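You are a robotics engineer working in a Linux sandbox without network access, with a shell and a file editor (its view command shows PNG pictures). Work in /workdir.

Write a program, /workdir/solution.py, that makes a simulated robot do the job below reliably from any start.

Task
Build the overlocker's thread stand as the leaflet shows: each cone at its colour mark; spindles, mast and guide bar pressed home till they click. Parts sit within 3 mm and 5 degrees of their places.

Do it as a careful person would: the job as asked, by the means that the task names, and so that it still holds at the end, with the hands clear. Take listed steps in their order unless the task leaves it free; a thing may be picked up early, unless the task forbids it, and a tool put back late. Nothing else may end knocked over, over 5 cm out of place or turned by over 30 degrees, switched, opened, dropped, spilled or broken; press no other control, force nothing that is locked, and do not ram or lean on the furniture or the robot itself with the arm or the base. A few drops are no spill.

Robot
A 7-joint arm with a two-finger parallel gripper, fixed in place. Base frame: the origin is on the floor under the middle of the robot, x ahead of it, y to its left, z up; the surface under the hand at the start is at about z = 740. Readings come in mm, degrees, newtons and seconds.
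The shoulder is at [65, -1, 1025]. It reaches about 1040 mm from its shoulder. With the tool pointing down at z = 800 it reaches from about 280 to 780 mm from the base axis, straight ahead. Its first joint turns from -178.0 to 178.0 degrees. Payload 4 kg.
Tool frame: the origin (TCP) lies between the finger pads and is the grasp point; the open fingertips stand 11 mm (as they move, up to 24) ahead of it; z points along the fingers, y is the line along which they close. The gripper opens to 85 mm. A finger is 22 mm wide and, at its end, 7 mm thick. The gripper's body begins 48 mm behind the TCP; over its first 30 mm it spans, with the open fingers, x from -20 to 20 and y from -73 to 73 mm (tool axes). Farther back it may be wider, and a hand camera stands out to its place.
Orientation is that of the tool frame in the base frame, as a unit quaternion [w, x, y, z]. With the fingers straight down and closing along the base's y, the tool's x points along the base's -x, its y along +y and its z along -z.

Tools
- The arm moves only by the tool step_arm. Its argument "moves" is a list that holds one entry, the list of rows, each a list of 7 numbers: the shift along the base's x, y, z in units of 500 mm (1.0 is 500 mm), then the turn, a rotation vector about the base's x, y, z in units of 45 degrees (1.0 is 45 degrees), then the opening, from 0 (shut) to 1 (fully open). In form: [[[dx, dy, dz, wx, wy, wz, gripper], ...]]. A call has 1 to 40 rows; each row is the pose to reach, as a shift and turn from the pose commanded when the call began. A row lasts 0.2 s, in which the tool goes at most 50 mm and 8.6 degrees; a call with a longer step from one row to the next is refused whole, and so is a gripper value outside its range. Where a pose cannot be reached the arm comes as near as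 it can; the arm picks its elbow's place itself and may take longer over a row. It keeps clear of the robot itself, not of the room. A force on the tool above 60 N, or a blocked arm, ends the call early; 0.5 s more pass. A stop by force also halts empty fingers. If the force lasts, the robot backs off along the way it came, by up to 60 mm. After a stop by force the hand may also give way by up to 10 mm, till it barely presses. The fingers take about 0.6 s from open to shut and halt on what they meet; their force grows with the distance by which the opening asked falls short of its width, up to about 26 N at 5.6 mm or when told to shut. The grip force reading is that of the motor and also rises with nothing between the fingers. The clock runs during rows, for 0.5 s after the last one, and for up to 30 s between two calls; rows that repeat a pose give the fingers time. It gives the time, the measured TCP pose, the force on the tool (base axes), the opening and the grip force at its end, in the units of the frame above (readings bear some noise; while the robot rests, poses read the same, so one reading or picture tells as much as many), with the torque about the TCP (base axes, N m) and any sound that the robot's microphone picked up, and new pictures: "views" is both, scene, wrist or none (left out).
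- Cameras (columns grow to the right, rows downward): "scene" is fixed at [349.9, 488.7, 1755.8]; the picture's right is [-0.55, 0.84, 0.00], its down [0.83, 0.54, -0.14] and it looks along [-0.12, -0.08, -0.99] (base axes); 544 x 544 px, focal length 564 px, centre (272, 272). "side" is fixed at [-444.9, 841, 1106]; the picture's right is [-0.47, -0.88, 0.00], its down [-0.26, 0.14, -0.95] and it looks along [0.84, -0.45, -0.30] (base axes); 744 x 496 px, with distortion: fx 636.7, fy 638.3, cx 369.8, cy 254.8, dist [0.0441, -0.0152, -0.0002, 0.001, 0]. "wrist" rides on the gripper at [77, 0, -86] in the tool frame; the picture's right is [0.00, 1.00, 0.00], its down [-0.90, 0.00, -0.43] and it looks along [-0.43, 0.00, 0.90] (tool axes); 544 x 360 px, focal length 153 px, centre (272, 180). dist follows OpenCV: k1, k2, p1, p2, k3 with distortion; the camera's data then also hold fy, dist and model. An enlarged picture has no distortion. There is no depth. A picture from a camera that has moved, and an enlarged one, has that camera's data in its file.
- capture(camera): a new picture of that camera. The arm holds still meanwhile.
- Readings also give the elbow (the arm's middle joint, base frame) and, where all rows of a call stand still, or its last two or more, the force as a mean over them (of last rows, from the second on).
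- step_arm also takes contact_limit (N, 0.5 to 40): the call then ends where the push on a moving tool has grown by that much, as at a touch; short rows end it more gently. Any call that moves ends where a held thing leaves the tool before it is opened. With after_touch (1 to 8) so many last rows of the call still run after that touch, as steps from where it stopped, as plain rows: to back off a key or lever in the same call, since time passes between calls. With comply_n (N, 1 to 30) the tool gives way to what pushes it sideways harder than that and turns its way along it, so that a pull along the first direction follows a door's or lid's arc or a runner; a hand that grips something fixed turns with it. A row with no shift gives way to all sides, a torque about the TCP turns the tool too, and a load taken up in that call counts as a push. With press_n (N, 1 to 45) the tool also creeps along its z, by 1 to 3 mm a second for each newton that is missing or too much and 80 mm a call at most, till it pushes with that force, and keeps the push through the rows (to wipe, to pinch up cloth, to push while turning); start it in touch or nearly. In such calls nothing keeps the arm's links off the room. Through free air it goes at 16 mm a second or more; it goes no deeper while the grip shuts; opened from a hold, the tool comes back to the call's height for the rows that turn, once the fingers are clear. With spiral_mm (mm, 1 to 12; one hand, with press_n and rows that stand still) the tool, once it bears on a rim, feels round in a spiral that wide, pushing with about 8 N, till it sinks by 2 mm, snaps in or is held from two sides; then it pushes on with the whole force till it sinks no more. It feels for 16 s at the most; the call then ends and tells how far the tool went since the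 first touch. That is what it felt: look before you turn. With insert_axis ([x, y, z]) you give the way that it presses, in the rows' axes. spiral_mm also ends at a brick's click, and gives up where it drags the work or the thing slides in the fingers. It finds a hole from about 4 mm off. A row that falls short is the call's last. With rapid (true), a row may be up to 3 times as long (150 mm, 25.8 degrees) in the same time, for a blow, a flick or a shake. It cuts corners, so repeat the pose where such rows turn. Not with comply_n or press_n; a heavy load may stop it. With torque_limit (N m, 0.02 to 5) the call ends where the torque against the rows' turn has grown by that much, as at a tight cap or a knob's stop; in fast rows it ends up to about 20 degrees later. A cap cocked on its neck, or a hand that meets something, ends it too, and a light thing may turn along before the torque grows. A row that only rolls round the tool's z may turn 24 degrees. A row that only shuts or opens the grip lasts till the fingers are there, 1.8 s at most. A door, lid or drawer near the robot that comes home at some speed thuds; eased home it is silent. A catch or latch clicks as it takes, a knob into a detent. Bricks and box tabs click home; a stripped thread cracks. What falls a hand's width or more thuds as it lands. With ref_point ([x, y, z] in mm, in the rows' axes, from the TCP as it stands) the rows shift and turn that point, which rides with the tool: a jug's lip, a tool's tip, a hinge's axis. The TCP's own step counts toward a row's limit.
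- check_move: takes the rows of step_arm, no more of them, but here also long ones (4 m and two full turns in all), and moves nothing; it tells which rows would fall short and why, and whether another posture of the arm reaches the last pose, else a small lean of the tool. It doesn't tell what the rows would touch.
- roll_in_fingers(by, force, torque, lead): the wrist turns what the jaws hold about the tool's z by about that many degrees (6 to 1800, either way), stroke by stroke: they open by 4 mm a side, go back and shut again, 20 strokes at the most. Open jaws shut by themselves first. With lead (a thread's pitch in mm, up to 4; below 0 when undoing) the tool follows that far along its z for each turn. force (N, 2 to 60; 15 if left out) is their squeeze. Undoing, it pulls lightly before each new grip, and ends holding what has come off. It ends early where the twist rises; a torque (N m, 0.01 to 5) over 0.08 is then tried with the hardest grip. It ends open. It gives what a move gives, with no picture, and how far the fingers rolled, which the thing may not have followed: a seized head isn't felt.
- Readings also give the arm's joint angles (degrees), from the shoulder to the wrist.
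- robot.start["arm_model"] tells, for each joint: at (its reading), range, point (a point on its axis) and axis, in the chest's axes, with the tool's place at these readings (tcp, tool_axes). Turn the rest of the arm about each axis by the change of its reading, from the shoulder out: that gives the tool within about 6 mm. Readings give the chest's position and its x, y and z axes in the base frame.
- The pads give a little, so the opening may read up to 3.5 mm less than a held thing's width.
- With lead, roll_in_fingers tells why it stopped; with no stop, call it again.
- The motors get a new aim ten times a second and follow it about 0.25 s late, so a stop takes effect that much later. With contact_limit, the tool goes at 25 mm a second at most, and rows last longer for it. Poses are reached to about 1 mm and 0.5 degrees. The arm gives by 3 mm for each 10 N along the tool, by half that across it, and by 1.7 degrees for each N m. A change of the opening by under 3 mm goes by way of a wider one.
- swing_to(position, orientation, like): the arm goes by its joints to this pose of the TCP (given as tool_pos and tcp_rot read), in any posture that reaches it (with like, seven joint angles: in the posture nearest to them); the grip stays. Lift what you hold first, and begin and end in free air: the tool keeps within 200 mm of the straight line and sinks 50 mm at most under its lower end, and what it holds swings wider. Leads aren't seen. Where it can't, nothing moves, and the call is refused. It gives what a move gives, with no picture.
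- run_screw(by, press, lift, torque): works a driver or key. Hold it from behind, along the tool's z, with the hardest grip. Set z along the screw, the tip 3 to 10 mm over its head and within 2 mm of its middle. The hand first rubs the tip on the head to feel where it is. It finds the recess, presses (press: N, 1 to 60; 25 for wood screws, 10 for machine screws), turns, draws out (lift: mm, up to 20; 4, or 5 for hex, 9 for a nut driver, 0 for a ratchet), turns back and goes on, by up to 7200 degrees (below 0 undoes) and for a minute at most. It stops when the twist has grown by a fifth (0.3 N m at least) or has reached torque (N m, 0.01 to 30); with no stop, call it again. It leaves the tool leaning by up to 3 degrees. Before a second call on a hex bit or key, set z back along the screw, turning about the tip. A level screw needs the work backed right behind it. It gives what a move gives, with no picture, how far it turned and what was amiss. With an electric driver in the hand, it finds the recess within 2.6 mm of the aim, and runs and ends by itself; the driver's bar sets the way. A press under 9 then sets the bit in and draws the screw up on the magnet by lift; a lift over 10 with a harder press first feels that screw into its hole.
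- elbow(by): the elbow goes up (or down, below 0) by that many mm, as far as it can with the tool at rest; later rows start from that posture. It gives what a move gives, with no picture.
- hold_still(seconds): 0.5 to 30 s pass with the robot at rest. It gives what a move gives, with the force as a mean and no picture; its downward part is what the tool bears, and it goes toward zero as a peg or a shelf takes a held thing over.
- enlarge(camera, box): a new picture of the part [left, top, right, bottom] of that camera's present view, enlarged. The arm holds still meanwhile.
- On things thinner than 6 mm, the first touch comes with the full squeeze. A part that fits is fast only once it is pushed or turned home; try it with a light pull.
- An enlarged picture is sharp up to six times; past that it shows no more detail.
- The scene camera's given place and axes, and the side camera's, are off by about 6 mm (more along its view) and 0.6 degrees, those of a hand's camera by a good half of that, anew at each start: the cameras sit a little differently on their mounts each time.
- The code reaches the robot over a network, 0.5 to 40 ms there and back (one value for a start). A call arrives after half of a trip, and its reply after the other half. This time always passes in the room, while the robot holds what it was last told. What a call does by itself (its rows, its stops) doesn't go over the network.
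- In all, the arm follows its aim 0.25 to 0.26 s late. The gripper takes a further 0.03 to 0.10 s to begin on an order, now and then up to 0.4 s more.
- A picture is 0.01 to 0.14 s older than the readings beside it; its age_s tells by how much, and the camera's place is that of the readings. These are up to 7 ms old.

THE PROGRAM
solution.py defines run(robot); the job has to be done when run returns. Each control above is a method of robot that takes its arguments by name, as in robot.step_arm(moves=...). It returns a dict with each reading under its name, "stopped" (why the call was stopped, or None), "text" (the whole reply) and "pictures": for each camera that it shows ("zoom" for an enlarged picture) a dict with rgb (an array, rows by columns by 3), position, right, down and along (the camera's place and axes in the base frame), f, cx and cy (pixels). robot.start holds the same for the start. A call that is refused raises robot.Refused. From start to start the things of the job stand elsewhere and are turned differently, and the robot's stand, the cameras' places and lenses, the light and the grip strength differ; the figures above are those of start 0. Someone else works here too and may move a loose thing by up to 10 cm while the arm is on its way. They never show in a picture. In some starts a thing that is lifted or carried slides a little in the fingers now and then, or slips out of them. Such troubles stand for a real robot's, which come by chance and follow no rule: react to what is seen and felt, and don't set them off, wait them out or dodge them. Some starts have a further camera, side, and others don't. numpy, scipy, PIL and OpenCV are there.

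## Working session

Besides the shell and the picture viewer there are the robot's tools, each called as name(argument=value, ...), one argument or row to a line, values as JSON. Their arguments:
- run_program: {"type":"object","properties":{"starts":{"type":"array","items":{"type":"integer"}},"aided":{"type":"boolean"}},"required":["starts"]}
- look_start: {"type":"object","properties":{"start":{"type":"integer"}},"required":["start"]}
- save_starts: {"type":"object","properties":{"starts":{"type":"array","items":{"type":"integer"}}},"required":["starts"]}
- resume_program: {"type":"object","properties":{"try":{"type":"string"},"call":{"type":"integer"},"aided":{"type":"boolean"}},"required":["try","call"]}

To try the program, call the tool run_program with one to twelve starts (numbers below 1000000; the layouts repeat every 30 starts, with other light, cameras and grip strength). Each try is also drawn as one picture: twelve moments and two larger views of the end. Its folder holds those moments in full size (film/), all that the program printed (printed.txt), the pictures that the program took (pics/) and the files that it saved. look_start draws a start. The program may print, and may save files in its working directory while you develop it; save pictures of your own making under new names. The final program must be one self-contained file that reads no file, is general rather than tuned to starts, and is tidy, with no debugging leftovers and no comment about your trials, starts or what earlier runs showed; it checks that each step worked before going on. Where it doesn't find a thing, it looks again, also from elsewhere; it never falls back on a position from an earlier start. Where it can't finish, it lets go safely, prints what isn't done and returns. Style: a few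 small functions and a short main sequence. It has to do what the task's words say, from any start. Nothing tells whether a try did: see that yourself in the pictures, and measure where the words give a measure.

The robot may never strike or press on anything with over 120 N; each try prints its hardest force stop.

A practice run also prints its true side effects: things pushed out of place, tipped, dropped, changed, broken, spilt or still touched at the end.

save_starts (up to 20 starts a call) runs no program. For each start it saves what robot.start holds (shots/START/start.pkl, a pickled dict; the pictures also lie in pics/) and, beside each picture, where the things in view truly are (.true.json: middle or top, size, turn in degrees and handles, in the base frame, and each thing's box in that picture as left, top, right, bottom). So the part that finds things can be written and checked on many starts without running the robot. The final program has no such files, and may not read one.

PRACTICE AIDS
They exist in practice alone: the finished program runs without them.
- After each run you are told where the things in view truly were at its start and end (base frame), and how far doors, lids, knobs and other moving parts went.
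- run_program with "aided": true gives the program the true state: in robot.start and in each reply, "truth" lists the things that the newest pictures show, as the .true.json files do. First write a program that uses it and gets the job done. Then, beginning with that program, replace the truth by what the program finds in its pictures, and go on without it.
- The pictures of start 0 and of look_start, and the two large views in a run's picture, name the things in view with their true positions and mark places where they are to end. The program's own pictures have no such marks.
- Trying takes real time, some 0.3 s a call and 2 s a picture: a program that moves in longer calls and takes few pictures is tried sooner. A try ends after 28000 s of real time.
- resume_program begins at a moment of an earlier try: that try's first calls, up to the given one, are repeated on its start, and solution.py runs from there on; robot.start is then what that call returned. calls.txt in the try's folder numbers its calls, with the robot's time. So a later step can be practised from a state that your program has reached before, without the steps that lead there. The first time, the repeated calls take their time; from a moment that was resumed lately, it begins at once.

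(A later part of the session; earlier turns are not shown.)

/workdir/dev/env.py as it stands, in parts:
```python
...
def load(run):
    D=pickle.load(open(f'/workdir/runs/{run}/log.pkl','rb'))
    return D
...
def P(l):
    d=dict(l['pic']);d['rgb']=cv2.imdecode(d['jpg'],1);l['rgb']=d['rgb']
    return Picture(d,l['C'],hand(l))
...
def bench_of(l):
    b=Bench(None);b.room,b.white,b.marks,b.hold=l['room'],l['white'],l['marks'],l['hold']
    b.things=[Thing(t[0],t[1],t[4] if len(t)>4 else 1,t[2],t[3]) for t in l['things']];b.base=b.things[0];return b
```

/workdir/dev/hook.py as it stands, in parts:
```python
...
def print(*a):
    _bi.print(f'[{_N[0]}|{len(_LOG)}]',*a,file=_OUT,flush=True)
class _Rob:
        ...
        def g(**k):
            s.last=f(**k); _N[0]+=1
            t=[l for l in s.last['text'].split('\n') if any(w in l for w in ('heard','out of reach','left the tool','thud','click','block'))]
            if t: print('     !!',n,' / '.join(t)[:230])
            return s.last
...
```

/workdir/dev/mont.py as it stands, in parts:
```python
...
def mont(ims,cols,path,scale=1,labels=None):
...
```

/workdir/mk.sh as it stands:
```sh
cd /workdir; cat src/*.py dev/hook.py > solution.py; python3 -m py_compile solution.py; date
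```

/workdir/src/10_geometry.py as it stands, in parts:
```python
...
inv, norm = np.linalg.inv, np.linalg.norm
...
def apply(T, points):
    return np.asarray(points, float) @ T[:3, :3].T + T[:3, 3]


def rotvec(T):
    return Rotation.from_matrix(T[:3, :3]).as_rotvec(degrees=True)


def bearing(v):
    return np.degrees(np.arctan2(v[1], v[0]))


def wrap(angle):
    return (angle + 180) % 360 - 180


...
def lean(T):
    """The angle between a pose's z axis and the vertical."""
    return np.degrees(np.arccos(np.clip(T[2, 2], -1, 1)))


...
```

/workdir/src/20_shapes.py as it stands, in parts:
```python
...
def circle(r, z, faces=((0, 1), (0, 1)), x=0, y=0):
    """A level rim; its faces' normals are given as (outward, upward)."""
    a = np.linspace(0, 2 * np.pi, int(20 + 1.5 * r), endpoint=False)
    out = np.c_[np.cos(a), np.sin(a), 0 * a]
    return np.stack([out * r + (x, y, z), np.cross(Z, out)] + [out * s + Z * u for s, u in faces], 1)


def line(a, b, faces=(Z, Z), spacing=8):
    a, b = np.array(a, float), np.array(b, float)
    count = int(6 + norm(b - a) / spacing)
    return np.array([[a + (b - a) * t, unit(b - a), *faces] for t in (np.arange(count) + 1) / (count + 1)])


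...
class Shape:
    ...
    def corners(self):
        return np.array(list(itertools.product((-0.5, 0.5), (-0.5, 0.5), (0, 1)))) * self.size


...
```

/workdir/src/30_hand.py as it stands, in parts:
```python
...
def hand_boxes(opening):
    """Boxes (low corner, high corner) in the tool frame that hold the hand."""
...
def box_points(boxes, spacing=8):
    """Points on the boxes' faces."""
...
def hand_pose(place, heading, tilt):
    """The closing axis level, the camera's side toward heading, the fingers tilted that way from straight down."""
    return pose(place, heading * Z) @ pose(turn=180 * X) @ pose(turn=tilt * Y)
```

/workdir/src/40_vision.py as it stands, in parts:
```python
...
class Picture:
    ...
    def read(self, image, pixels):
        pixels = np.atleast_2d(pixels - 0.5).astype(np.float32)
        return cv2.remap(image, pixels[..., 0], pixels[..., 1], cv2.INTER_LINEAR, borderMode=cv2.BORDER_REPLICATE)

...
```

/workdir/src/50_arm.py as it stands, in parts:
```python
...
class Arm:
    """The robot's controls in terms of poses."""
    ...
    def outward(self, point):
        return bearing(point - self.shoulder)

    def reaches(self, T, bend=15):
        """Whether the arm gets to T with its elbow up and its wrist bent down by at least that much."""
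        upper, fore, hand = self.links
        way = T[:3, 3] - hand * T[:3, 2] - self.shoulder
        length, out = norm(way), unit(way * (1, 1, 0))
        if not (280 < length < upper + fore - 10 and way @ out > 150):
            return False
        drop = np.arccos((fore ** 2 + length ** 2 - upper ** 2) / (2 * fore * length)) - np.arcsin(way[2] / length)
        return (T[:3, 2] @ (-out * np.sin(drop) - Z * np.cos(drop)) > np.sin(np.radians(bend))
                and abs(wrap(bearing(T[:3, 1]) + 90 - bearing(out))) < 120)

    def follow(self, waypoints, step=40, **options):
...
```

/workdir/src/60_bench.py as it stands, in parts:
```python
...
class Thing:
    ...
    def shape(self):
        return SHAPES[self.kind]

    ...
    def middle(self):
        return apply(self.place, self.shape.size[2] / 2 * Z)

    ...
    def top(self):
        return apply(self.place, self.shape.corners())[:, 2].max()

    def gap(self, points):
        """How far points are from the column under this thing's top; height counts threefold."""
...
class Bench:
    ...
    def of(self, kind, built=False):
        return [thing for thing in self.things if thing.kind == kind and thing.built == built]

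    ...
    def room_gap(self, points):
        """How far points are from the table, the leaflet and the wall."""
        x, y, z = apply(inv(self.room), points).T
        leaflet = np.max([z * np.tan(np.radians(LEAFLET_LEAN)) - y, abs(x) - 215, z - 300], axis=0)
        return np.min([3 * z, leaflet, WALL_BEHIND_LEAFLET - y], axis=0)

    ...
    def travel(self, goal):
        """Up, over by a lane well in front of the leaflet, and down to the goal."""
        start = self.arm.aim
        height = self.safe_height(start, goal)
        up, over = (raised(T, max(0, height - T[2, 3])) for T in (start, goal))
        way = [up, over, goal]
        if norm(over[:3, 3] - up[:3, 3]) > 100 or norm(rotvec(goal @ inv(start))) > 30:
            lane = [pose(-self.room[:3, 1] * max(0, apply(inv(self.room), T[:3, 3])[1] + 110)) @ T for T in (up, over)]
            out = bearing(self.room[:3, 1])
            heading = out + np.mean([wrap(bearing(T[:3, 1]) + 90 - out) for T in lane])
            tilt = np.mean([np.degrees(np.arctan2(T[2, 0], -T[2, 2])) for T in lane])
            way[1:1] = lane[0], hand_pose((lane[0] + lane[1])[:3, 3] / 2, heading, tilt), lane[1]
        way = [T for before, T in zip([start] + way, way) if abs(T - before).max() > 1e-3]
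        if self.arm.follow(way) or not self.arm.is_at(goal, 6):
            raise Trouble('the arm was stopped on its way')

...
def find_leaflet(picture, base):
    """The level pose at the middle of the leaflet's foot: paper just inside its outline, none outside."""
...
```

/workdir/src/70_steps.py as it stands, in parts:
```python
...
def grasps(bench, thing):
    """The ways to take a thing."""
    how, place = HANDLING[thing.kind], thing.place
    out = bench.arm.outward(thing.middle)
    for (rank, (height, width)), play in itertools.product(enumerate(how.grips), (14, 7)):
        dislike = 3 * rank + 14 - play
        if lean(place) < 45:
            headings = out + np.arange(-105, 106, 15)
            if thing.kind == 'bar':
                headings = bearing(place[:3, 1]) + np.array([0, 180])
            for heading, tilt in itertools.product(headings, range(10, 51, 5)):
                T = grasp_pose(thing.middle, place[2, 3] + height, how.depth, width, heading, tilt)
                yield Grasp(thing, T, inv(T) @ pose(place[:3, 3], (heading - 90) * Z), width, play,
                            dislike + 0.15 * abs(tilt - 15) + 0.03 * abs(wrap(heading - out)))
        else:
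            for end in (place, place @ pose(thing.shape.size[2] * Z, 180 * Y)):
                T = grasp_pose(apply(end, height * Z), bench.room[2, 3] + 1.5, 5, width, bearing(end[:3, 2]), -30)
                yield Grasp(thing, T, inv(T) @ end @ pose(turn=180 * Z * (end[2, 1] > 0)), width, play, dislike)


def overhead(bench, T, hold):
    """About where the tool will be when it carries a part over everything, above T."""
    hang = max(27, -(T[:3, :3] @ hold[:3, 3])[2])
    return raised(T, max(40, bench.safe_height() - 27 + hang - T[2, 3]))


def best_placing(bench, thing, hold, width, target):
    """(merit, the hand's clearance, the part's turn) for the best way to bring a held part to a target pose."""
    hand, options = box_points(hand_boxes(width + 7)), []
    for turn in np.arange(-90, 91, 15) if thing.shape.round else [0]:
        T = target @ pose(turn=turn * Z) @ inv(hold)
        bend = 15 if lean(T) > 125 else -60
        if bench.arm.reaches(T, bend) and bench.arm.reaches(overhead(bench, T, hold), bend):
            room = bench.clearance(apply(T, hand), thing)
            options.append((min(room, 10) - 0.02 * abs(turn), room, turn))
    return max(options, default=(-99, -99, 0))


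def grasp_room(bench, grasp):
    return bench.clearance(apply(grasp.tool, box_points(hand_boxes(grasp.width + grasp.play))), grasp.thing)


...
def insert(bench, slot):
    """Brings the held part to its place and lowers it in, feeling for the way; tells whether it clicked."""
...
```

View /workdir/start0/pics/000_scene.png

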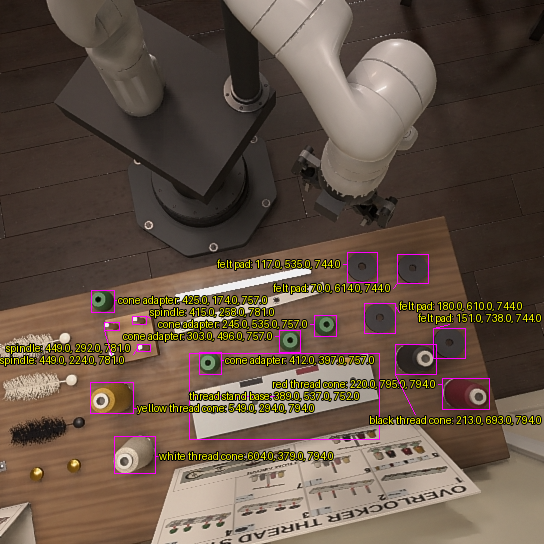

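View /workdir/start0/pics/000_side.png

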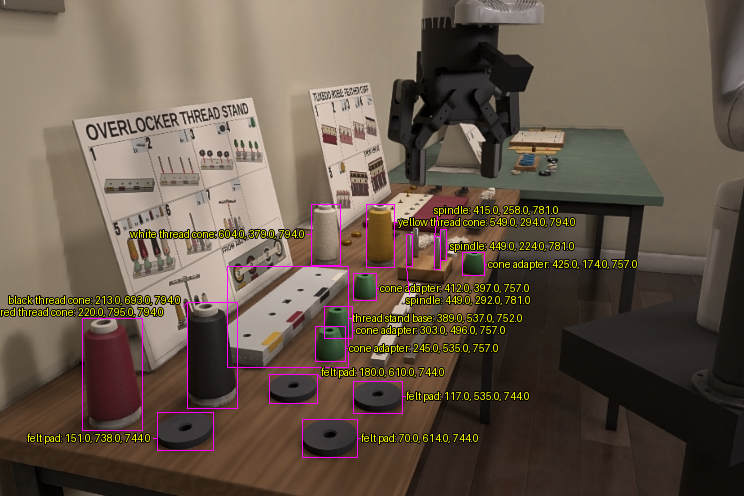

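```bash
cd /workdir && ls runs; nproc; free -g; cat dev/mont.py; python3 - <<'E'
import sys;sys.path.insert(0,'dev')
from env import *
for run in [f'010_start{n}' for n in (9,10,12,14,15,17,18,19)]+['006_start0','009_start1','009_start2']:
    D=load(run);L=D['log']
    print(run,len(L),[l['tag'][:5] for l in L[:13]], [len(l['things']) for l in L[:13]])
E
```

```text
002_start0
003_start0
004_start3
005_start0
005_start11
005_start13
005_start17
005_start2
005_start6
006_start0
007_start0
008_start0
009_start1
009_start2
010_start10
010_start12
010_start14
010_start15
010_start17
010_start18
010_start19
010_start9
2
               total        used        free      shared  buff/cache   available
Mem:               3           0           3           0           0           3
Swap:              0           0           0
import sys,pickle,numpy as np,cv2
def mont(ims,cols,path,scale=1,labels=None):
    H=max(i.shape[0] for i in ims);W=max(i.shape[1] for i in ims)
    rows=-(-len(ims)//cols)
    m=np.zeros((rows*H,cols*W,3),np.uint8)
    for k,i in enumerate(ims):
        i=np.ascontiguousarray(i).copy()
        if labels: cv2.putText(i,str(labels[k]),(4,18),0,.6,(255,255,0),2)
        m[k//cols*H:k//cols*H+i.shape[0],k%cols*W:k%cols*W+i.shape[1]]=i
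    if scale!=1: m=cv2.resize(m,None,fx=scale,fy=scale,interpolation=cv2.INTER_AREA)
    cv2.imwrite(path,m[...,::-1])
010_start9 11 ['set_u', 'set_u', 'set_u', 'set_u', 'set_u', 'scan', 'scan', 'scan', 'scan', 'scan', 'build'] [0, 0, 0, 0, 0, 1, 5, 7, 12, 17, 19]
010_start10 11 ['set_u', 'set_u', 'set_u', 'set_u', 'set_u', 'scan', 'scan', 'scan', 'scan', 'scan', 'build'] [0, 0, 0, 0, 0, 1, 6, 9, 12, 18, 20]
010_start12 11 ['set_u', 'set_u', 'set_u', 'set_u', 'set_u', 'scan', 'scan', 'scan', 'scan', 'scan', 'build'] [0, 0, 0, 0, 0, 1, 5, 8, 12, 18, 20]
010_start14 11 ['set_u', 'set_u', 'set_u', 'set_u', 'set_u', 'scan', 'scan', 'scan', 'scan', 'scan', 'build'] [0, 0, 0, 0, 0, 1, 5, 7, 12, 19, 20]
010_start15 11 ['set_u', 'set_u', 'set_u', 'set_u', 'set_u', 'scan', 'scan', 'scan', 'scan', 'scan', 'build'] [0, 0, 0, 0, 0, 1, 4, 8, 13, 18, 20]
010_start17 11 ['set_u', 'set_u', 'set_u', 'set_u', 'set_u', 'scan', 'scan', 'scan', 'scan', 'scan', 'build'] [0, 0, 0, 0, 0, 1, 6, 8, 15, 18, 20]
010_start18 11 ['set_u', 'set_u', 'set_u', 'set_u', 'set_u', 'scan', 'scan', 'scan', 'scan', 'scan', 'build'] [0, 0, 0, 0, 0, 1, 5, 8, 12, 18, 20]
010_start19 11 ['set_u', 'set_u', 'set_u', 'set_u', 'set_u', 'scan', 'scan', 'scan', 'scan', 'scan', 'build'] [0, 0, 0, 0, 0, 1, 6, 8, 11, 18, 20]
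006_start0 64 ['set_u', 'set_u', 'set_u', 'set_u', 'set_u', 'scan', 'scan', 'scan', 'scan', 'scan', 'pick', 'put', 'measu'] [0, 0, 0, 0, 0, 1, 4, 8, 12, 19, 20, 20, 20]
009_start1 65 ['set_u', 'set_u', 'set_u', 'set_u', 'set_u', 'scan', 'scan', 'scan', 'scan', 'scan', 'aim_a', 'measu', 'check'] [0, 0, 0, 0, 0, 1, 4, 8, 13, 19, 20, 19, 19]
009_start2 42 ['set_u', 'set_u', 'set_u', 'set_u', 'set_u', 'scan', 'scan', 'scan', 'scan', 'scan', 'aim_a', 'measu', 'check'] [0, 0, 0, 0, 0, 1, 5, 8, 12, 18, 20, 19, 19]
```

```bash
cd /workdir && cat runs/010_start9/out.txt | head -20; cat > dev/top.py <<'E'
from env import *
def topview(b,size=520):
    im=np.full((size*6//10,size,3),90,np.uint8);s=size/900
    R=inv(b.base.place)
    def px(p): 
        q=apply(R,p);return np.c_[(q[:,0]+450)*s,(200-q[:,1])*s].astype(np.int32)
    col=dict(base=(220,220,220),block=(160,120,60),pad=(30,30,30),adapter=(40,200,40),cone=(250,200,0),mast=(150,200,255),bar=(255,255,255),spindle=(255,0,255))
    for t in b.things:
        if t.shape.round and lean(t.place)<20:
            c=px(t.middle[None])[0];cv2.circle(im,tuple(int(v) for v in c),int(t.shape.size[0]/2*s),col[t.kind],-1)
            if t.colour is not None: cv2.putText(im,str(t.colour),(int(c[0]-5),int(c[1]+5)),0,.5,(0,0,0),1)
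        else: cv2.fillConvexPoly(im,cv2.convexHull(px(apply(t.place,t.shape.corners()))),col[t.kind])
    a=px(apply(b.room,[(-213,0,0),(213,0,0)]));cv2.line(im,tuple(map(int,a[0])),tuple(map(int,a[1])),(255,0,0),2)
    return im
if __name__=='__main__':
    runs=[f'010_start{n}' for n in (9,10,12,14,15,17,18,19)]+['006_start0','009_start1','009_start2']
    ims=[]
    for run in runs:
        D=load(run);L=D['log'];b=bench_of(L[10]);l=L[0];l['C']=L[10]['C'];b.room=find_leaflet(P(l),b.base.place)
        ims.append(topview(b))
        class R: start=D['start']
        print(run,apply(inv(b.base.place),Arm(R).shoulder))
    mont(ims,3,'/workdir/pics/top.png',labels=runs)
E
cd dev && python3 top.py | grep -v leaflet
```

```text
[13|5] [-8.3 32.5 -0.5] [318.22 547.4  740.53]
[24|11] [('ba', None, 1.0), ('ad', None, 1.02), ('ad', None, 1.02), ('sp', None, 1.0), ('sp', None, 1.0), ('sp', None, 1.0), ('sp', None, 1.0), ('co', 0, 1.0), ('ad', None, 0.97), ('ad', None, 0.96), ('co', 2, 0.94), ('co', 3, 0.93), ('bl', None, 0.79), ('ba', None, 0.78), ('ma', None, 0.72), ('pa', None, 0.98), ('pa', None, 0.97), ('pa', None, 0.95), ('pa', None, 0.84)]
010_start9 [ 191.57 -574.27  284.17]
010_start10 [ 167.36 -662.04  284.59]
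010_start12 [ 146.27 -578.07  284.31]
010_start14 [ 134.51 -628.89  284.44]
010_start15 [ 168.17 -569.2   285.09]
010_start17 [ 202.62 -563.49  284.81]
010_start18 [ 181.8  -657.14  284.82]
010_start19 [ 153.34 -583.35  284.51]
006_start0 [ 151.78 -612.11  284.32]
009_start1 [ 204.45 -674.48  285.22]
009_start2 [ 197.02 -644.19  284.59]
```

View /workdir/pics/top.png

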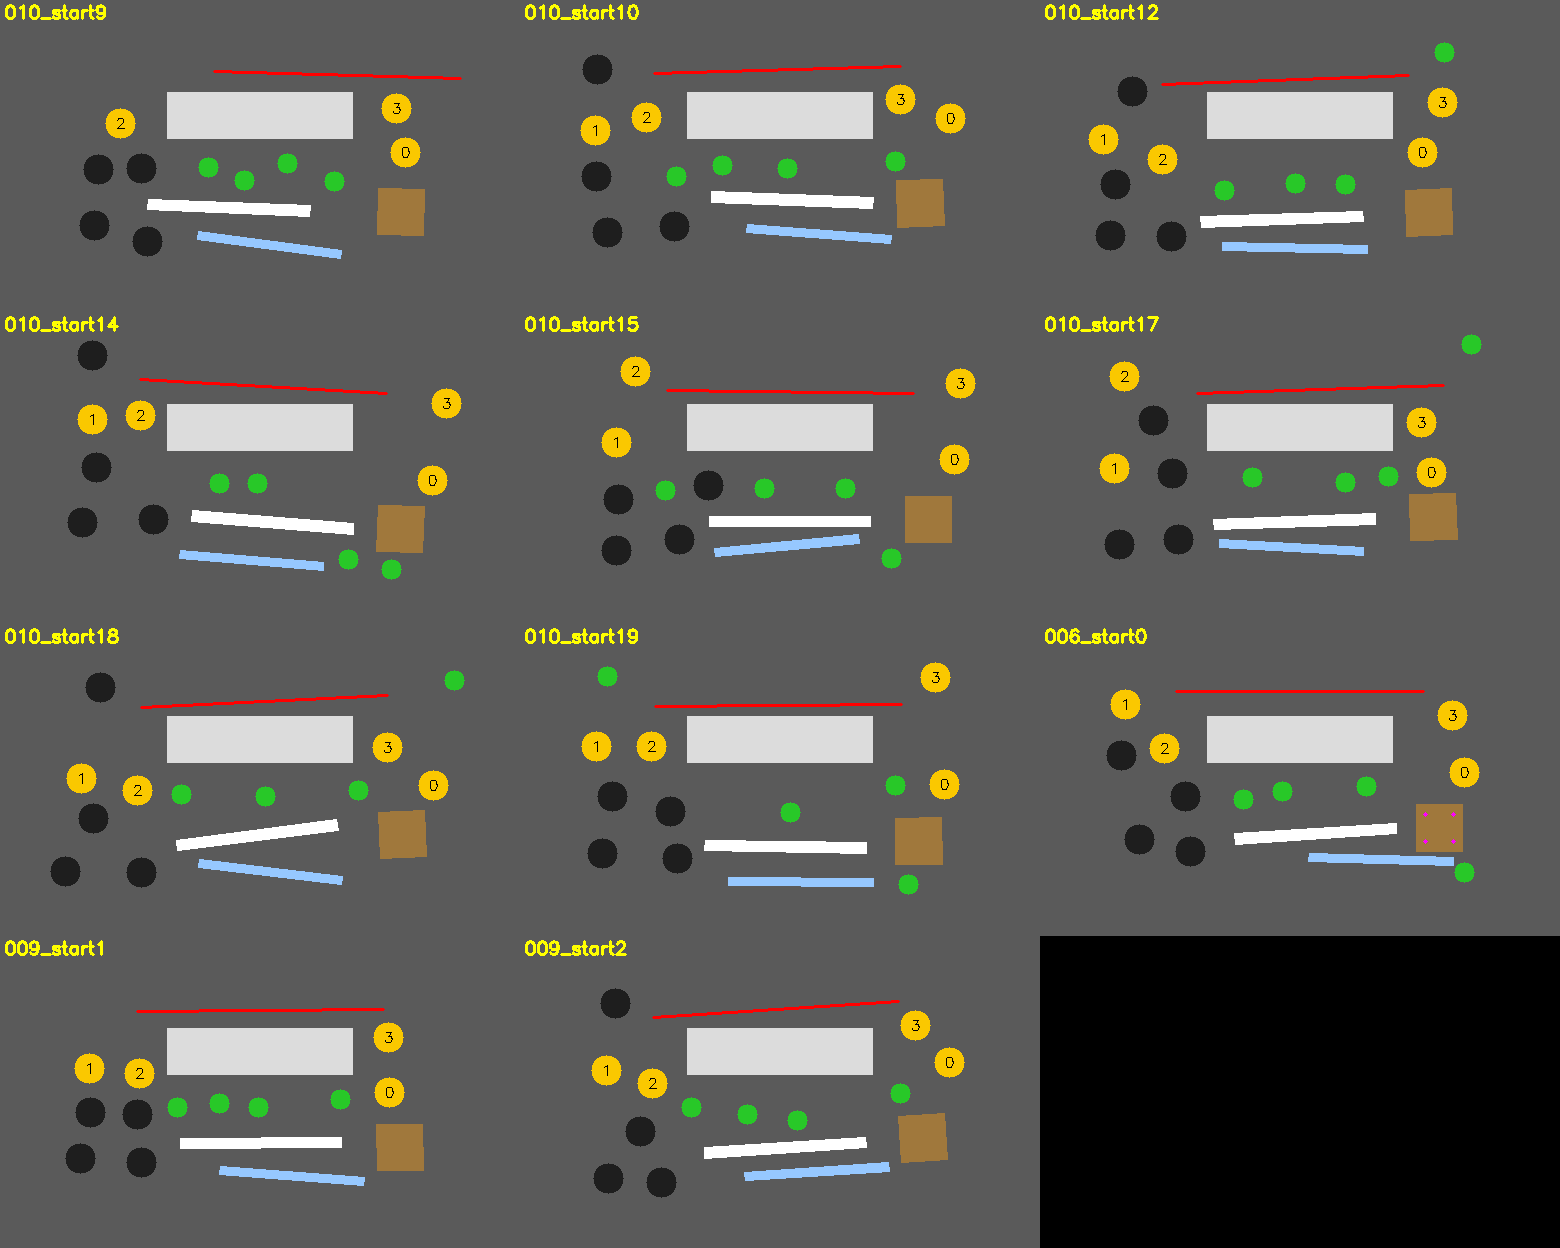

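```bash
cd /workdir/dev && cat > t1.py <<'E'
from env import *
D=load('010_start9');L=D['log'];b=bench_of(L[10])
for t in D['start'].get('truth') or []:
    if 'cone' in t['name'] and 'thread' in t['name']: print(t['name'],apply(inv(b.base.place),t['centre']))
for run in ('010_start14','010_start19'):
    D=load(run);L=D['log'];b=bench_of(L[10])
    class R: start=D['start']
    b.arm=arm=Arm(R);l=L[0];l['C']=L[10]['C'];b.room=find_leaflet(P(l),b.base.place);B=b.base.place
    b.things=[t for t in b.things if t.kind not in('spindle','pad')]
    for t in b.of('adapter'):
        gs=list(grasps(b,t))
        ok=[g for g in gs if arm.reaches(g.tool)]
        ok2=[g for g in ok if arm.reaches(overhead(b,g.tool,g.hold))]
        print(run,apply(inv(B),t.middle),norm(t.middle[:2]),len(gs),len(ok),len(ok2),max([grasp_room(b,g) for g in ok2],default=None))
E
python3 t1.py; cd ..; ls runs/010_start9 runs/010_start9/pics | head -40
```

```text
yellow thread cone [251.89 -64.13  53.47]
red thread cone [-224.94   87.39   53.47]
black thread cone [-240.65  -13.4    53.47]
white thread cone [235.92  11.91  53.47]
  leaflet 0.29446793
010_start14 [ 153.22 -229.11   17.  ] 445.09505257012967 270 88 88 9.360656457154164
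010_start14 [ -3.48 -96.35  17.  ] 581.0935867047571 270 156 156 12.721312914308328
010_start14 [-69.94 -96.29  17.  ] 595.5325919613858 270 164 164 12.721312914308328
010_start14 [ 227.03 -245.04   17.  ] 446.109313443966 270 84 84 -2.7311612458530234
  leaflet 0.30802593
010_start19 [200.01 -79.36  17.  ] 554.1120169379573 270 138 138 12.592443764423138
010_start19 [  19.   -125.68   17.  ] 509.1509088575876 270 126 126 12.721312914308328
010_start19 [ 221.8  -250.96   17.  ] 391.2711001193769 270 64 64 -0.14433619903424955
010_start19 [-298.79  109.71   17.  ] 842.6899125875733 270 60 46 -2.76651913340595
runs/010_start9:
calls.txt
film
film.png
log.pkl
out.txt
pics
printed.txt
solution.py

runs/010_start9/pics:
000_scene.json
000_scene.png
000_side.json
000_side.png
000_wrist.json
000_wrist.png
001_scene.json
001_scene.png
006_zoom.json
006_zoom.png
009_zoom.json
009_zoom.png
011_zoom.json
011_zoom.png
014_zoom.json
014_zoom.png
016_zoom.json
016_zoom.png
019_zoom.json
019_zoom.png
022_zoom.json
022_zoom.png
025_zoom.json
025_zoom.png
028_zoom.json
028_zoom.png
031_zoom.json
031_zoom.png
032_zoom.json
```

```bash
cd /workdir/dev && cat > t1.py <<'E'
from env import *
for run in ('010_start14','010_start19'):
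    D=load(run);L=D['log'];b=bench_of(L[10])
    class R: start=D['start']
    b.arm=arm=Arm(R);l=L[0];l['C']=L[10]['C'];b.room=find_leaflet(P(l),b.base.place);B=b.base.place
    b.things=[t for t in b.things if t.kind not in('spindle','pad')]
    print(apply(inv(B),b.of('block')[0].middle), rotvec(inv(B)@b.of('block')[0].place), arm.links)
    for t in b.of('adapter')[2:]:
        print(apply(inv(B),t.middle))
        rows=[]
        for g in grasps(b,t):
            if g.play==14: continue
            pts=apply(g.tool,box_points(hand_boxes(g.width+g.play)))
            gp=[(o.gap(pts).min(),o.kind) for o in b.things if o is not t]+[(b.room_gap(pts).min(),'room')]
            if 180-lean(g.tool)<22: rows.append(f"h{wrap(bearing(g.tool[:3,1])+90-arm.outward(t.middle)):.0f}t{180-lean(g.tool):.0f}{'+' if arm.reaches(g.tool) else '-'}{min(gp)[1][:3]}{min(gp)[0]:.0f}")
        print(' '.join(rows))
E
python3 t1.py
```

```text
  leaflet 0.29446793
[ 242.77 -175.6    11.  ] [ 0.    0.   -2.19] (np.float64(420.7996435359707), np.float64(314.4230271465498), np.float64(309.5005492725336))
[-69.94 -96.29  17.  ]
h-105t10+roo9 h-105t15+roo9 h-105t20+roo9 h-90t10+roo9 h-90t15+roo9 h-90t20+roo9 h-75t10+roo9 h-75t15+roo9 h-75t20+roo9 h-60t10+roo9 h-60t15+roo9 h-60t20+roo9 h-45t10+roo9 h-45t15+roo9 h-45t20+roo9 h-30t10+roo9 h-30t15+roo9 h-30t20+roo9 h-15t10+roo9 h-15t15+ada8 h-15t20-roo9 h0t10+ada9 h0t15+ada8 h0t20-ada3 h15t10+roo9 h15t15+ada8 h15t20-ada3 h30t10+roo9 h30t15+ada8 h30t20+ada4 h45t10+roo9 h45t15+roo9 h45t20+roo9 h60t10+roo9 h60t15+roo9 h60t20+roo9 h75t10+roo9 h75t15+roo9 h75t20+roo9 h90t10+roo9 h90t15+roo9 h90t20+roo9 h105t10+roo9 h105t15+ada9 h105t20+ada7
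[ 227.03 -245.04   17.  ]
h-105t10+blo-7 h-105t15+blo-7 h-105t20+blo-7 h-90t10+blo-8 h-90t15+blo-8 h-90t20+blo-8 h-75t10+blo-7 h-75t15+blo-7 h-75t20+blo-7 h-60t10+blo-7 h-60t15-blo-7 h-60t20-blo-7 h-45t10-blo-5 h-45t15-blo-5 h-45t20-blo-4 h-30t10-blo-0 h-30t15-blo0 h-30t20-blo0 h-15t10-blo6 h-15t15-blo5 h-15t20-blo5 h0t10-roo9 h0t15-roo9 h0t20-roo9 h15t10-roo9 h15t15-roo9 h15t20-roo9 h30t10-blo9 h30t15-blo9 h30t20-blo8 h45t10-blo3 h45t15-blo3 h45t20-blo3 h60t10+blo-3 h60t15-blo-3 h60t20-blo-2 h75t10+blo-6 h75t15+blo-6 h75t20+blo-6 h90t10+blo-7 h90t15+blo-7 h90t20+blo-7 h105t10+blo-7 h105t15+blo-7 h105t20+blo-7
  leaflet 0.30802593
[ 240.23 -175.73   11.  ] [0.   0.   0.32] (np.float64(420.7390283774492), np.float64(314.38482787819135), np.float64(309.50008077543373))
[ 221.8  -250.96   17.  ]
h-105t10+blo-2 h-105t15+blo-2 h-105t20-blo-2 h-90t10+blo-2 h-90t15+blo-3 h-90t20+blo-3 h-75t10+blo-2 h-75t15+blo-2 h-75t20-blo-2 h-60t10-blo-2 h-60t15-blo-2 h-60t20-blo-2 h-45t10-blo0 h-45t15-blo0 h-45t20-blo1 h-30t10-blo5 h-30t15-blo5 h-30t20-blo5 h-15t10-roo9 h-15t15-roo9 h-15t20-roo9 h0t10-roo9 h0t15-roo9 h0t20-roo9 h15t10-roo9 h15t15-roo9 h15t20-roo9 h30t10-roo9 h30t15-roo9 h30t20-roo9 h45t10-blo8 h45t15-blo8 h45t20-blo8 h60t10-blo3 h60t15-blo3 h60t20-blo3 h75t10+blo-1 h75t15+blo-1 h75t20-blo-1 h90t10+blo-2 h90t15+blo-2 h90t20+blo-2 h105t10+blo-2 h105t15+blo-2 h105t20-blo-2
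[-298.79  109.71   17.  ]
h-105t10-roo-13 h-105t15-roo-11 h-105t20-roo-9 h-90t10-roo-18 h-90t15-roo-10 h-90t20-roo-1 h-75t10-roo-23 h-75t15-roo-12 h-75t20-roo-5 h-60t10-roo-29 h-60t15-roo-20 h-60t20-roo-11 h-45t10-roo-32 h-45t15-roo-23 h-45t20-roo-13 h-30t10-roo-32 h-30t15-roo-22 h-30t20-roo-12 h-15t10-roo-32 h-15t15-roo-23 h-15t20+roo-13 h0t10-roo-26 h0t15-roo-18 h0t20+roo-9 h15t10-roo-22 h15t15-roo-12 h15t20+roo-8 h30t10-roo-15 h30t15-roo-12 h30t20-roo-15 h45t10-roo-14 h45t15-roo-23 h45t20-roo-30 h60t10-roo-16 h60t15-roo-29 h60t20-roo-45 h75t10-roo-23 h75t15-roo-26 h75t20-roo-43 h90t10-roo-34 h90t15-roo-50 h90t20-roo-65 h105t10-roo-47 h105t15-roo-69 h105t20-roo-89
```

```bash
cd /workdir && python3 - <<'E'
import re
p='src/50_arm.py';s=open(p).read()
s=s.replace('''        return (T[:3, 2] @ (-out * np.sin(drop) - Z * np.cos(drop)) > np.sin(np.radians(bend))
                and abs(wrap(bearing(T[:3, 1]) + 90 - bearing(out))) < 120)
''','''        return (T[:3, 2] @ (-out * np.sin(drop) - Z * np.cos(drop)) > np.sin(np.radians(bend))
                and abs(self.twist(T)) < 166)
''')
s=s.replace('''    def reaches(self''','''    def twist(self, T):
        """How far the camera's side of the hand is turned from straight outward."""
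        return wrap(bearing(T[:3, 1]) + 90 - self.outward(T[:3, 3]))

    def reaches(self''')
open(p,'w').write(s)
p='src/60_bench.py';s=open(p).read()
old=s[s.index("            out = bearing(self.room[:3, 1])\n"):s.index("        way = [T for before")]
new='''            ends = np.array([(*T[:3, 3], self.arm.twist(T), np.degrees(np.arctan2(T[2, 0], -T[2, 2]))) for T in lane])
            between = [hand_pose(place, self.arm.outward(place) + twist, tilt)
                       for *place, twist, tilt in np.linspace(*ends, 4)[1:3]]
            way[1:1] = lane[0], *between, lane[1]
'''
s=s.replace(old,new)
open(p,'w').write(s)
p='src/70_steps.py';s=open(p).read()
s=s.replace("headings = out + np.arange(-105, 106, 15)","headings = out + np.arange(-165, 166, 15)")
s=s.replace("range(10, 51, 5)):","range(-30, 51, 5)):")
s=s.replace("for turn in np.arange(-90, 91, 15) if","for turn in np.arange(-165, 166, 15) if")
open(p,'w').write(s)
E
sed -i 's/^runs=.*/runs=[f"010_start{n}" for n in (10,12,14,15,17,18,19)]+["006_start0","009_start1","009_start2"]/' dev/v9.py
sed -i 's/b=bench_of(L\[10\])/b=bench_of(L[10])/' dev/v9.py
cd dev; (python3 v9.py 0 | grep -v '^  leaf' &  python3 v9.py 1 | grep -v '^  leaf'; wait)
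```

```text
010_start12 31 pad3 t15 h-30 w54 p14 r5/10; adapter3 t0 h-120 w38 p14 r4/9
010_start15 27 cone2 t45 h-45 w44 p14 r10/21
010_start18 22 aside padNone to [-269. -228.] gap 124
006_start0 21 
009_start2 26 aside cone1 to [-266. -226.] gap 138; aside cone2 to [-190. -160.] gap 54; aside cone2 to [127. -99.] gap 50; aside padNone to [-254. -105.] gap 82
010_start10 24 aside cone1 to [-274. -209.] gap 122; aside cone2 to [-154. -206.] gap 57; pad3 t35 h0 w54 p14 r12/4
010_start14 28 aside cone1 to [-291. -192.] gap 152; pad3 t35 h-30 w54 p14 r10/9
010_start17 34 adapter3 t40 h45 w38 p14 r7/5; mast0 t30 h56 w14 p7 r5/93
010_start19 23 aside cone1 to [-278. -223.] gap 148; adapter3 t30 h-30 w38 p14 r9/9; cone3 t30 h45 w44 p14 r12/21
009_start1 19 
```

```bash
cd /workdir && sh mk.sh
```

```text
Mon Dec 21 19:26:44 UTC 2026
```

run_program(
  starts=[1,2,19,17],
  aided=true,
)

```text
start 1: the program ran to its end; ended at 92 s after 34 calls; force stops 0; side effects: ts pin0 is still touched; picture: runs/011_start1/film.png
truly, at the start (base frame, mm): thread stand base middle [397.0, 618.0, 752.0], turned -45.0 degrees; felt pad middle [48.0, 710.0, 744.0], turned 84.0 degrees; cone adapter middle [228.0, 651.0, 757.0], turned -151.0 degrees; yellow thread cone middle [505.0, 408.0, 794.0], turned 160.0 degrees; felt pad middle [117.0, 630.0, 744.0], turned -10.0 degrees; cone adapter middle [284.0, 605.0, 757.0], turned 121.0 degrees; red thread cone middle [170.0, 809.0, 794.0], turned -107.0 degrees; felt pad middle [117.0, 753.0, 744.0], turned 135.0 degrees; cone adapter middle [326.0, 552.0, 757.0], turned 161.0 degrees; black thread cone middle [225.0, 741.0, 794.0], turned 134.0 degrees; felt pad middle [171.0, 693.0, 744.0], turned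 122.0 degrees; cone adapter middle [436.0, 462.0, 757.0], turned -81.0 degrees; white thread cone middle [572.0, 477.0, 794.0], turned 46.0 degrees; spindle middle [415.0, 329.0, 781.0], turned 135.0 degrees; spindle middle [449.0, 363.0, 781.0], turned 135.0 degrees; spindle middle [449.0, 295.0, 781.0], turned 135.0 degrees
truly, at the end (base frame, mm): thread stand base middle [397.0, 618.0, 752.0], turned -45.0 degrees; felt pad middle [48.0, 710.0, 744.0], turned 84.0 degrees; cone adapter middle [228.0, 651.0, 757.0], turned -151.0 degrees; yellow thread cone middle [505.0, 408.0, 794.0], turned 160.0 degrees; felt pad middle [117.0, 630.0, 744.0], turned -10.0 degrees; cone adapter middle [284.0, 605.0, 757.0], turned 121.0 degrees; red thread cone middle [170.0, 809.0, 794.0], turned -107.0 degrees; felt pad middle [117.0, 753.0, 744.0], turned 135.0 degrees; cone adapter middle [326.0, 552.0, 757.0], turned 161.0 degrees; black thread cone middle [225.0, 741.0, 794.0], turned 134.0 degrees; felt pad middle [171.0, 693.0, 744.0], turned 122.0 degrees; cone adapter middle [436.0, 462.0, 757.0], turned -81.0 degrees; white thread cone middle [572.0, 477.0, 794.0], turned 46.0 degrees; spindle middle [334.0, 683.0, 833.0], turned 137.0 degrees; spindle middle [449.0, 363.0, 781.0], turned 135.0 degrees; spindle middle [449.0, 295.0, 781.0], turned 135.0 degrees
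CRASH t('  hold', E[:3, 3], rotvec(E), round(first, 2), round(quality, 2), arm.width, 'SLID' * (norm(E[:3, 3]) > 2.5))
                                                                                        ~~~~~~~^~~~~~~~~~~~~~~~~~~~~~~~
TypeError: can't multiply sequence by non-int of type 'numpy.bool'

start 2: the program ran to its end; ended at 96 s after 36 calls; force stops 0; side effects: ts pin0 is still touched; picture: runs/011_start2/film.png
truly, at the start (base frame, mm): thread stand base middle [716.0, 153.0, 752.0], turned -94.0 degrees; felt pad middle [517.0, 464.0, 744.0], turned 99.0 degrees; cone adapter middle [629.0, 312.0, 757.0], turned 79.0 degrees; yellow thread cone middle [677.0, -138.0, 794.0], turned 101.0 degrees; felt pad middle [819.0, 432.0, 744.0], turned -160.0 degrees; cone adapter middle [611.0, 217.0, 757.0], turned 75.0 degrees; red thread cone middle [704.0, 455.0, 794.0], turned 123.0 degrees; felt pad middle [596.0, 404.0, 744.0], turned 89.0 degrees; cone adapter middle [630.0, -51.0, 757.0], turned -65.0 degrees; black thread cone middle [676.0, 376.0, 794.0], turned 90.0 degrees; felt pad middle [505.0, 373.0, 744.0], turned 16.0 degrees; cone adapter middle [596.0, 130.0, 757.0], turned -82.0 degrees; white thread cone middle [747.0, -84.0, 794.0], turned 91.0 degrees; spindle middle [526.0, -61.0, 781.0], turned 90.0 degrees; spindle middle [574.0, -61.0, 781.0], turned 90.0 degrees; spindle middle [526.0, -109.0, 781.0], turned 90.0 degrees
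truly, at the end (base frame, mm): thread stand base middle [716.0, 153.0, 752.0], turned -94.0 degrees; felt pad middle [517.0, 464.0, 744.0], turned 99.0 degrees; cone adapter middle [629.0, 312.0, 757.0], turned 79.0 degrees; yellow thread cone middle [677.0, -138.0, 794.0], turned 101.0 degrees; felt pad middle [819.0, 432.0, 744.0], turned -160.0 degrees; cone adapter middle [611.0, 217.0, 757.0], turned 75.0 degrees; red thread cone middle [704.0, 455.0, 794.0], turned 123.0 degrees; felt pad middle [596.0, 404.0, 744.0], turned 89.0 degrees; cone adapter middle [630.0, -51.0, 757.0], turned -65.0 degrees; black thread cone middle [676.0, 376.0, 794.0], turned 90.0 degrees; felt pad middle [505.0, 373.0, 744.0], turned 16.0 degrees; cone adapter middle [596.0, 130.0, 757.0], turned -82.0 degrees; white thread cone middle [747.0, -84.0, 794.0], turned 91.0 degrees; spindle middle [722.0, 239.0, 831.0], turned 93.0 degrees; spindle middle [574.0, -61.0, 781.0], turned 90.0 degrees; spindle middle [526.0, -109.0, 781.0], turned 90.0 degrees
CRASH t('  hold', E[:3, 3], rotvec(E), round(first, 2), round(quality, 2), arm.width, 'SLID' * (norm(E[:3, 3]) > 2.5))
                                                                                        ~~~~~~~^~~~~~~~~~~~~~~~~~~~~~~~
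TypeError: can't multiply sequence by non-int of type 'numpy.bool'

start 19: the program ran to its end; ended at 94 s after 36 calls; force stops 0; side effects: ts pin3 is still touched; picture: runs/011_start19/film.png
truly, at the start (base frame, mm): thread stand base middle [372.0, 518.0, 752.0], turned -45.0 degrees; felt pad middle [17.0, 600.0, 744.0], turned -109.0 degrees; cone adapter middle [242.0, 809.0, 757.0], turned -18.0 degrees; yellow thread cone middle [516.0, 260.0, 794.0], turned 158.0 degrees; felt pad middle [100.0, 500.0, 744.0], turned 138.0 degrees; cone adapter middle [455.0, 318.0, 757.0], turned -110.0 degrees; red thread cone middle [143.0, 736.0, 794.0], turned 33.0 degrees; felt pad middle [99.0, 657.0, 744.0], turned 149.0 degrees; cone adapter middle [347.0, 183.0, 757.0], turned 5.0 degrees; black thread cone middle [209.0, 668.0, 794.0], turned 142.0 degrees; felt pad middle [149.0, 567.0, 744.0], turned 161.0 degrees; cone adapter middle [295.0, 417.0, 757.0], turned 142.0 degrees; white thread cone middle [636.0, 400.0, 794.0], turned -84.0 degrees; spindle middle [380.0, 223.0, 781.0], turned 135.0 degrees; spindle middle [414.0, 257.0, 781.0], turned 135.0 degrees; spindle middle [414.0, 189.0, 781.0], turned 135.0 degrees
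truly, at the end (base frame, mm): thread stand base middle [372.0, 518.0, 752.0], turned -45.0 degrees; felt pad middle [17.0, 600.0, 744.0], turned -109.0 degrees; cone adapter middle [242.0, 809.0, 757.0], turned -18.0 degrees; yellow thread cone middle [516.0, 260.0, 794.0], turned 158.0 degrees; felt pad middle [100.0, 500.0, 744.0], turned 138.0 degrees; cone adapter middle [455.0, 318.0, 757.0], turned -110.0 degrees; red thread cone middle [143.0, 736.0, 794.0], turned 33.0 degrees; felt pad middle [99.0, 657.0, 744.0], turned 149.0 degrees; cone adapter middle [347.0, 183.0, 757.0], turned 5.0 degrees; black thread cone middle [209.0, 668.0, 794.0], turned 142.0 degrees; felt pad middle [149.0, 567.0, 744.0], turned 161.0 degrees; cone adapter middle [295.0, 417.0, 757.0], turned 142.0 degrees; white thread cone middle [636.0, 400.0, 794.0], turned -84.0 degrees; spindle middle [380.0, 223.0, 781.0], turned 135.0 degrees; spindle middle [414.0, 257.0, 781.0], turned 135.0 degrees; spindle middle [414.0, 189.0, 781.0], turned 135.0 degrees
CRASH t('  hold', E[:3, 3], rotvec(E), round(first, 2), round(quality, 2), arm.width, 'SLID' * (norm(E[:3, 3]) > 2.5))
                                                                                        ~~~~~~~^~~~~~~~~~~~~~~~~~~~~~~~
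TypeError: can't multiply sequence by non-int of type 'numpy.bool'

start 17: the program ran to its end; ended at 100 s after 36 calls; force stops 0; side effects: ts pin1 is still touched; picture: runs/011_start17/film.png
truly, at the start (base frame, mm): thread stand base middle [333.0, 533.0, 752.0], turned -47.0 degrees; felt pad middle [-28.0, 622.0, 744.0], turned -150.0 degrees; cone adapter middle [214.0, 533.0, 757.0], turned -54.0 degrees; yellow thread cone middle [433.0, 314.0, 794.0], turned 173.0 degrees; felt pad middle [49.0, 553.0, 744.0], turned 88.0 degrees; cone adapter middle [317.0, 410.0, 757.0], turned -52.0 degrees; red thread cone middle [63.0, 718.0, 794.0], turned 159.0 degrees; felt pad middle [168.0, 727.0, 744.0], turned -138.0 degrees; cone adapter middle [641.0, 415.0, 757.0], turned -168.0 degrees; black thread cone middle [190.0, 815.0, 794.0], turned 142.0 degrees; felt pad middle [126.0, 640.0, 744.0], turned 113.0 degrees; cone adapter middle [375.0, 363.0, 757.0], turned -3.0 degrees; white thread cone middle [484.0, 384.0, 794.0], turned 118.0 degrees; spindle middle [344.0, 258.0, 781.0], turned 135.0 degrees; spindle middle [378.0, 292.0, 781.0], turned 135.0 degrees; spindle middle [378.0, 224.0, 781.0], turned 135.0 degrees
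truly, at the end (base frame, mm): thread stand base middle [333.0, 533.0, 752.0], turned -47.0 degrees; felt pad middle [-28.0, 622.0, 744.0], turned -150.0 degrees; cone adapter middle [214.0, 533.0, 757.0], turned -54.0 degrees; yellow thread cone middle [433.0, 314.0, 794.0], turned 173.0 degrees; felt pad middle [49.0, 553.0, 744.0], turned 88.0 degrees; cone adapter middle [317.0, 410.0, 757.0], turned -52.0 degrees; red thread cone middle [63.0, 718.0, 794.0], turned 159.0 degrees; felt pad middle [168.0, 727.0, 744.0], turned -138.0 degrees; cone adapter middle [641.0, 415.0, 757.0], turned -168.0 degrees; black thread cone middle [190.0, 815.0, 794.0], turned 142.0 degrees; felt pad middle [126.0, 640.0, 744.0], turned 113.0 degrees; cone adapter middle [375.0, 363.0, 757.0], turned -3.0 degrees; white thread cone middle [484.0, 384.0, 794.0], turned 118.0 degrees; spindle middle [344.0, 258.0, 781.0], turned 135.0 degrees; spindle middle [272.0, 596.0, 830.0], turned 165.0 degrees; spindle middle [378.0, 224.0, 781.0], turned 135.0 degrees
CRASH t('  hold', E[:3, 3], rotvec(E), round(first, 2), round(quality, 2), arm.width, 'SLID' * (norm(E[:3, 3]) > 2.5))
                                                                                        ~~~~~~~^~~~~~~~~~~~~~~~~~~~~~~~
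TypeError: can't multiply sequence by non-int of type 'numpy.bool'
```

```bash
cd /workdir && sed -i "s/'SLID' \* (norm(E\[:3, 3\]) > 2.5)/'SLID' * bool(norm(E[:3, 3]) > 2.5)/" src/70_steps.py && sh mk.sh
```

```text
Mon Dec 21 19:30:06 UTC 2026
```

run_program(
  starts=[2,19],
  aided=true,
)

```text
start 2: the program ran to its end; ended at 763 s after 480 calls; force stops 0; side effects: none; picture: runs/012_start2/film.png
truly, at the start (base frame, mm): thread stand base middle [716.0, 153.0, 752.0], turned -94.0 degrees; felt pad middle [517.0, 464.0, 744.0], turned 99.0 degrees; cone adapter middle [629.0, 312.0, 757.0], turned 79.0 degrees; yellow thread cone middle [677.0, -138.0, 794.0], turned 101.0 degrees; felt pad middle [819.0, 432.0, 744.0], turned -160.0 degrees; cone adapter middle [611.0, 217.0, 757.0], turned 75.0 degrees; red thread cone middle [704.0, 455.0, 794.0], turned 123.0 degrees; felt pad middle [596.0, 404.0, 744.0], turned 89.0 degrees; cone adapter middle [630.0, -51.0, 757.0], turned -65.0 degrees; black thread cone middle [676.0, 376.0, 794.0], turned 90.0 degrees; felt pad middle [505.0, 373.0, 744.0], turned 16.0 degrees; cone adapter middle [596.0, 130.0, 757.0], turned -82.0 degrees; white thread cone middle [747.0, -84.0, 794.0], turned 91.0 degrees; spindle middle [526.0, -61.0, 781.0], turned 90.0 degrees; spindle middle [574.0, -61.0, 781.0], turned 90.0 degrees; spindle middle [526.0, -109.0, 781.0], turned 90.0 degrees
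truly, at the end (base frame, mm): thread stand base middle [716.0, 153.0, 752.0], turned -94.0 degrees; felt pad middle [720.0, 202.0, 768.0], turned 80.0 degrees; cone adapter middle [724.0, 276.0, 789.0], turned 45.0 degrees; yellow thread cone middle [724.0, 276.0, 826.0], turned 109.0 degrees; felt pad middle [709.0, 29.0, 768.0], turned -21.0 degrees; cone adapter middle [720.0, 203.0, 789.0], turned 50.0 degrees; red thread cone middle [719.0, 202.0, 826.0], turned 54.0 degrees; felt pad middle [714.0, 104.0, 768.0], turned 19.0 degrees; cone adapter middle [708.0, 29.0, 789.0], turned -35.0 degrees; black thread cone middle [712.0, 103.0, 826.0], turned 16.0 degrees; felt pad middle [726.0, 277.0, 768.0], turned -59.0 degrees; cone adapter middle [713.0, 103.0, 789.0], turned -70.0 degrees; white thread cone middle [706.0, 29.0, 826.0], turned 109.0 degrees; spindle middle [725.0, 276.0, 789.0], turned 94.0 degrees; spindle middle [720.0, 203.0, 789.0], turned 93.0 degrees; spindle middle [713.0, 103.0, 789.0], turned 100.0 degrees

start 19: the program ran to its end; ended at 655 s after 407 calls; force stops 0; side effects: ts mast is still touched; picture: runs/012_start19/film.png
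truly, at the start (base frame, mm): thread stand base middle [372.0, 518.0, 752.0], turned -45.0 degrees; felt pad middle [17.0, 600.0, 744.0], turned -109.0 degrees; cone adapter middle [242.0, 809.0, 757.0], turned -18.0 degrees; yellow thread cone middle [516.0, 260.0, 794.0], turned 158.0 degrees; felt pad middle [100.0, 500.0, 744.0], turned 138.0 degrees; cone adapter middle [455.0, 318.0, 757.0], turned -110.0 degrees; red thread cone middle [143.0, 736.0, 794.0], turned 33.0 degrees; felt pad middle [99.0, 657.0, 744.0], turned 149.0 degrees; cone adapter middle [347.0, 183.0, 757.0], turned 5.0 degrees; black thread cone middle [209.0, 668.0, 794.0], turned 142.0 degrees; felt pad middle [149.0, 567.0, 744.0], turned 161.0 degrees; cone adapter middle [295.0, 417.0, 757.0], turned 142.0 degrees; white thread cone middle [636.0, 400.0, 794.0], turned -84.0 degrees; spindle middle [380.0, 223.0, 781.0], turned 135.0 degrees; spindle middle [414.0, 257.0, 781.0], turned 135.0 degrees; spindle middle [414.0, 189.0, 781.0], turned 135.0 degrees
truly, at the end (base frame, mm): thread stand base middle [372.0, 518.0, 752.0], turned -45.0 degrees; felt pad middle [338.0, 554.0, 768.0], turned -130.0 degrees; cone adapter middle [459.0, 430.0, 789.0], turned 36.0 degrees; yellow thread cone middle [284.0, 606.0, 826.0], turned 173.0 degrees; felt pad middle [458.0, 429.0, 768.0], turned 97.0 degrees; cone adapter middle [285.0, 606.0, 789.0], turned -75.0 degrees; red thread cone middle [336.0, 553.0, 826.0], turned -41.0 degrees; felt pad middle [407.0, 481.0, 768.0], turned 77.0 degrees; cone adapter middle [407.0, 481.0, 789.0], turned -47.0 degrees; black thread cone middle [407.0, 480.0, 826.0], turned 123.0 degrees; felt pad middle [286.0, 606.0, 768.0], turned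 168.0 degrees; cone adapter middle [336.0, 553.0, 789.0], turned 95.0 degrees; white thread cone middle [460.0, 431.0, 826.0], turned -73.0 degrees; spindle middle [293.0, 511.0, 760.0], turned 133.0 degrees; spindle middle [407.0, 482.0, 789.0], turned 143.0 degrees; spindle middle [459.0, 429.0, 789.0], turned 150.0 degrees
CRASH obot))
         ~~~~^^^^^^^^^^^^^
  File "solution.py", line 1054, in run
    build(bench)
    ~~~~~^^^^^^^
  File "solution.py", line 1068, in build
    recover(bench)
    ~~~~~~~^^^^^^^
  File "solution.py", line 1039, in recover
    raise RuntimeError('still holding')
RuntimeError: still holding
```

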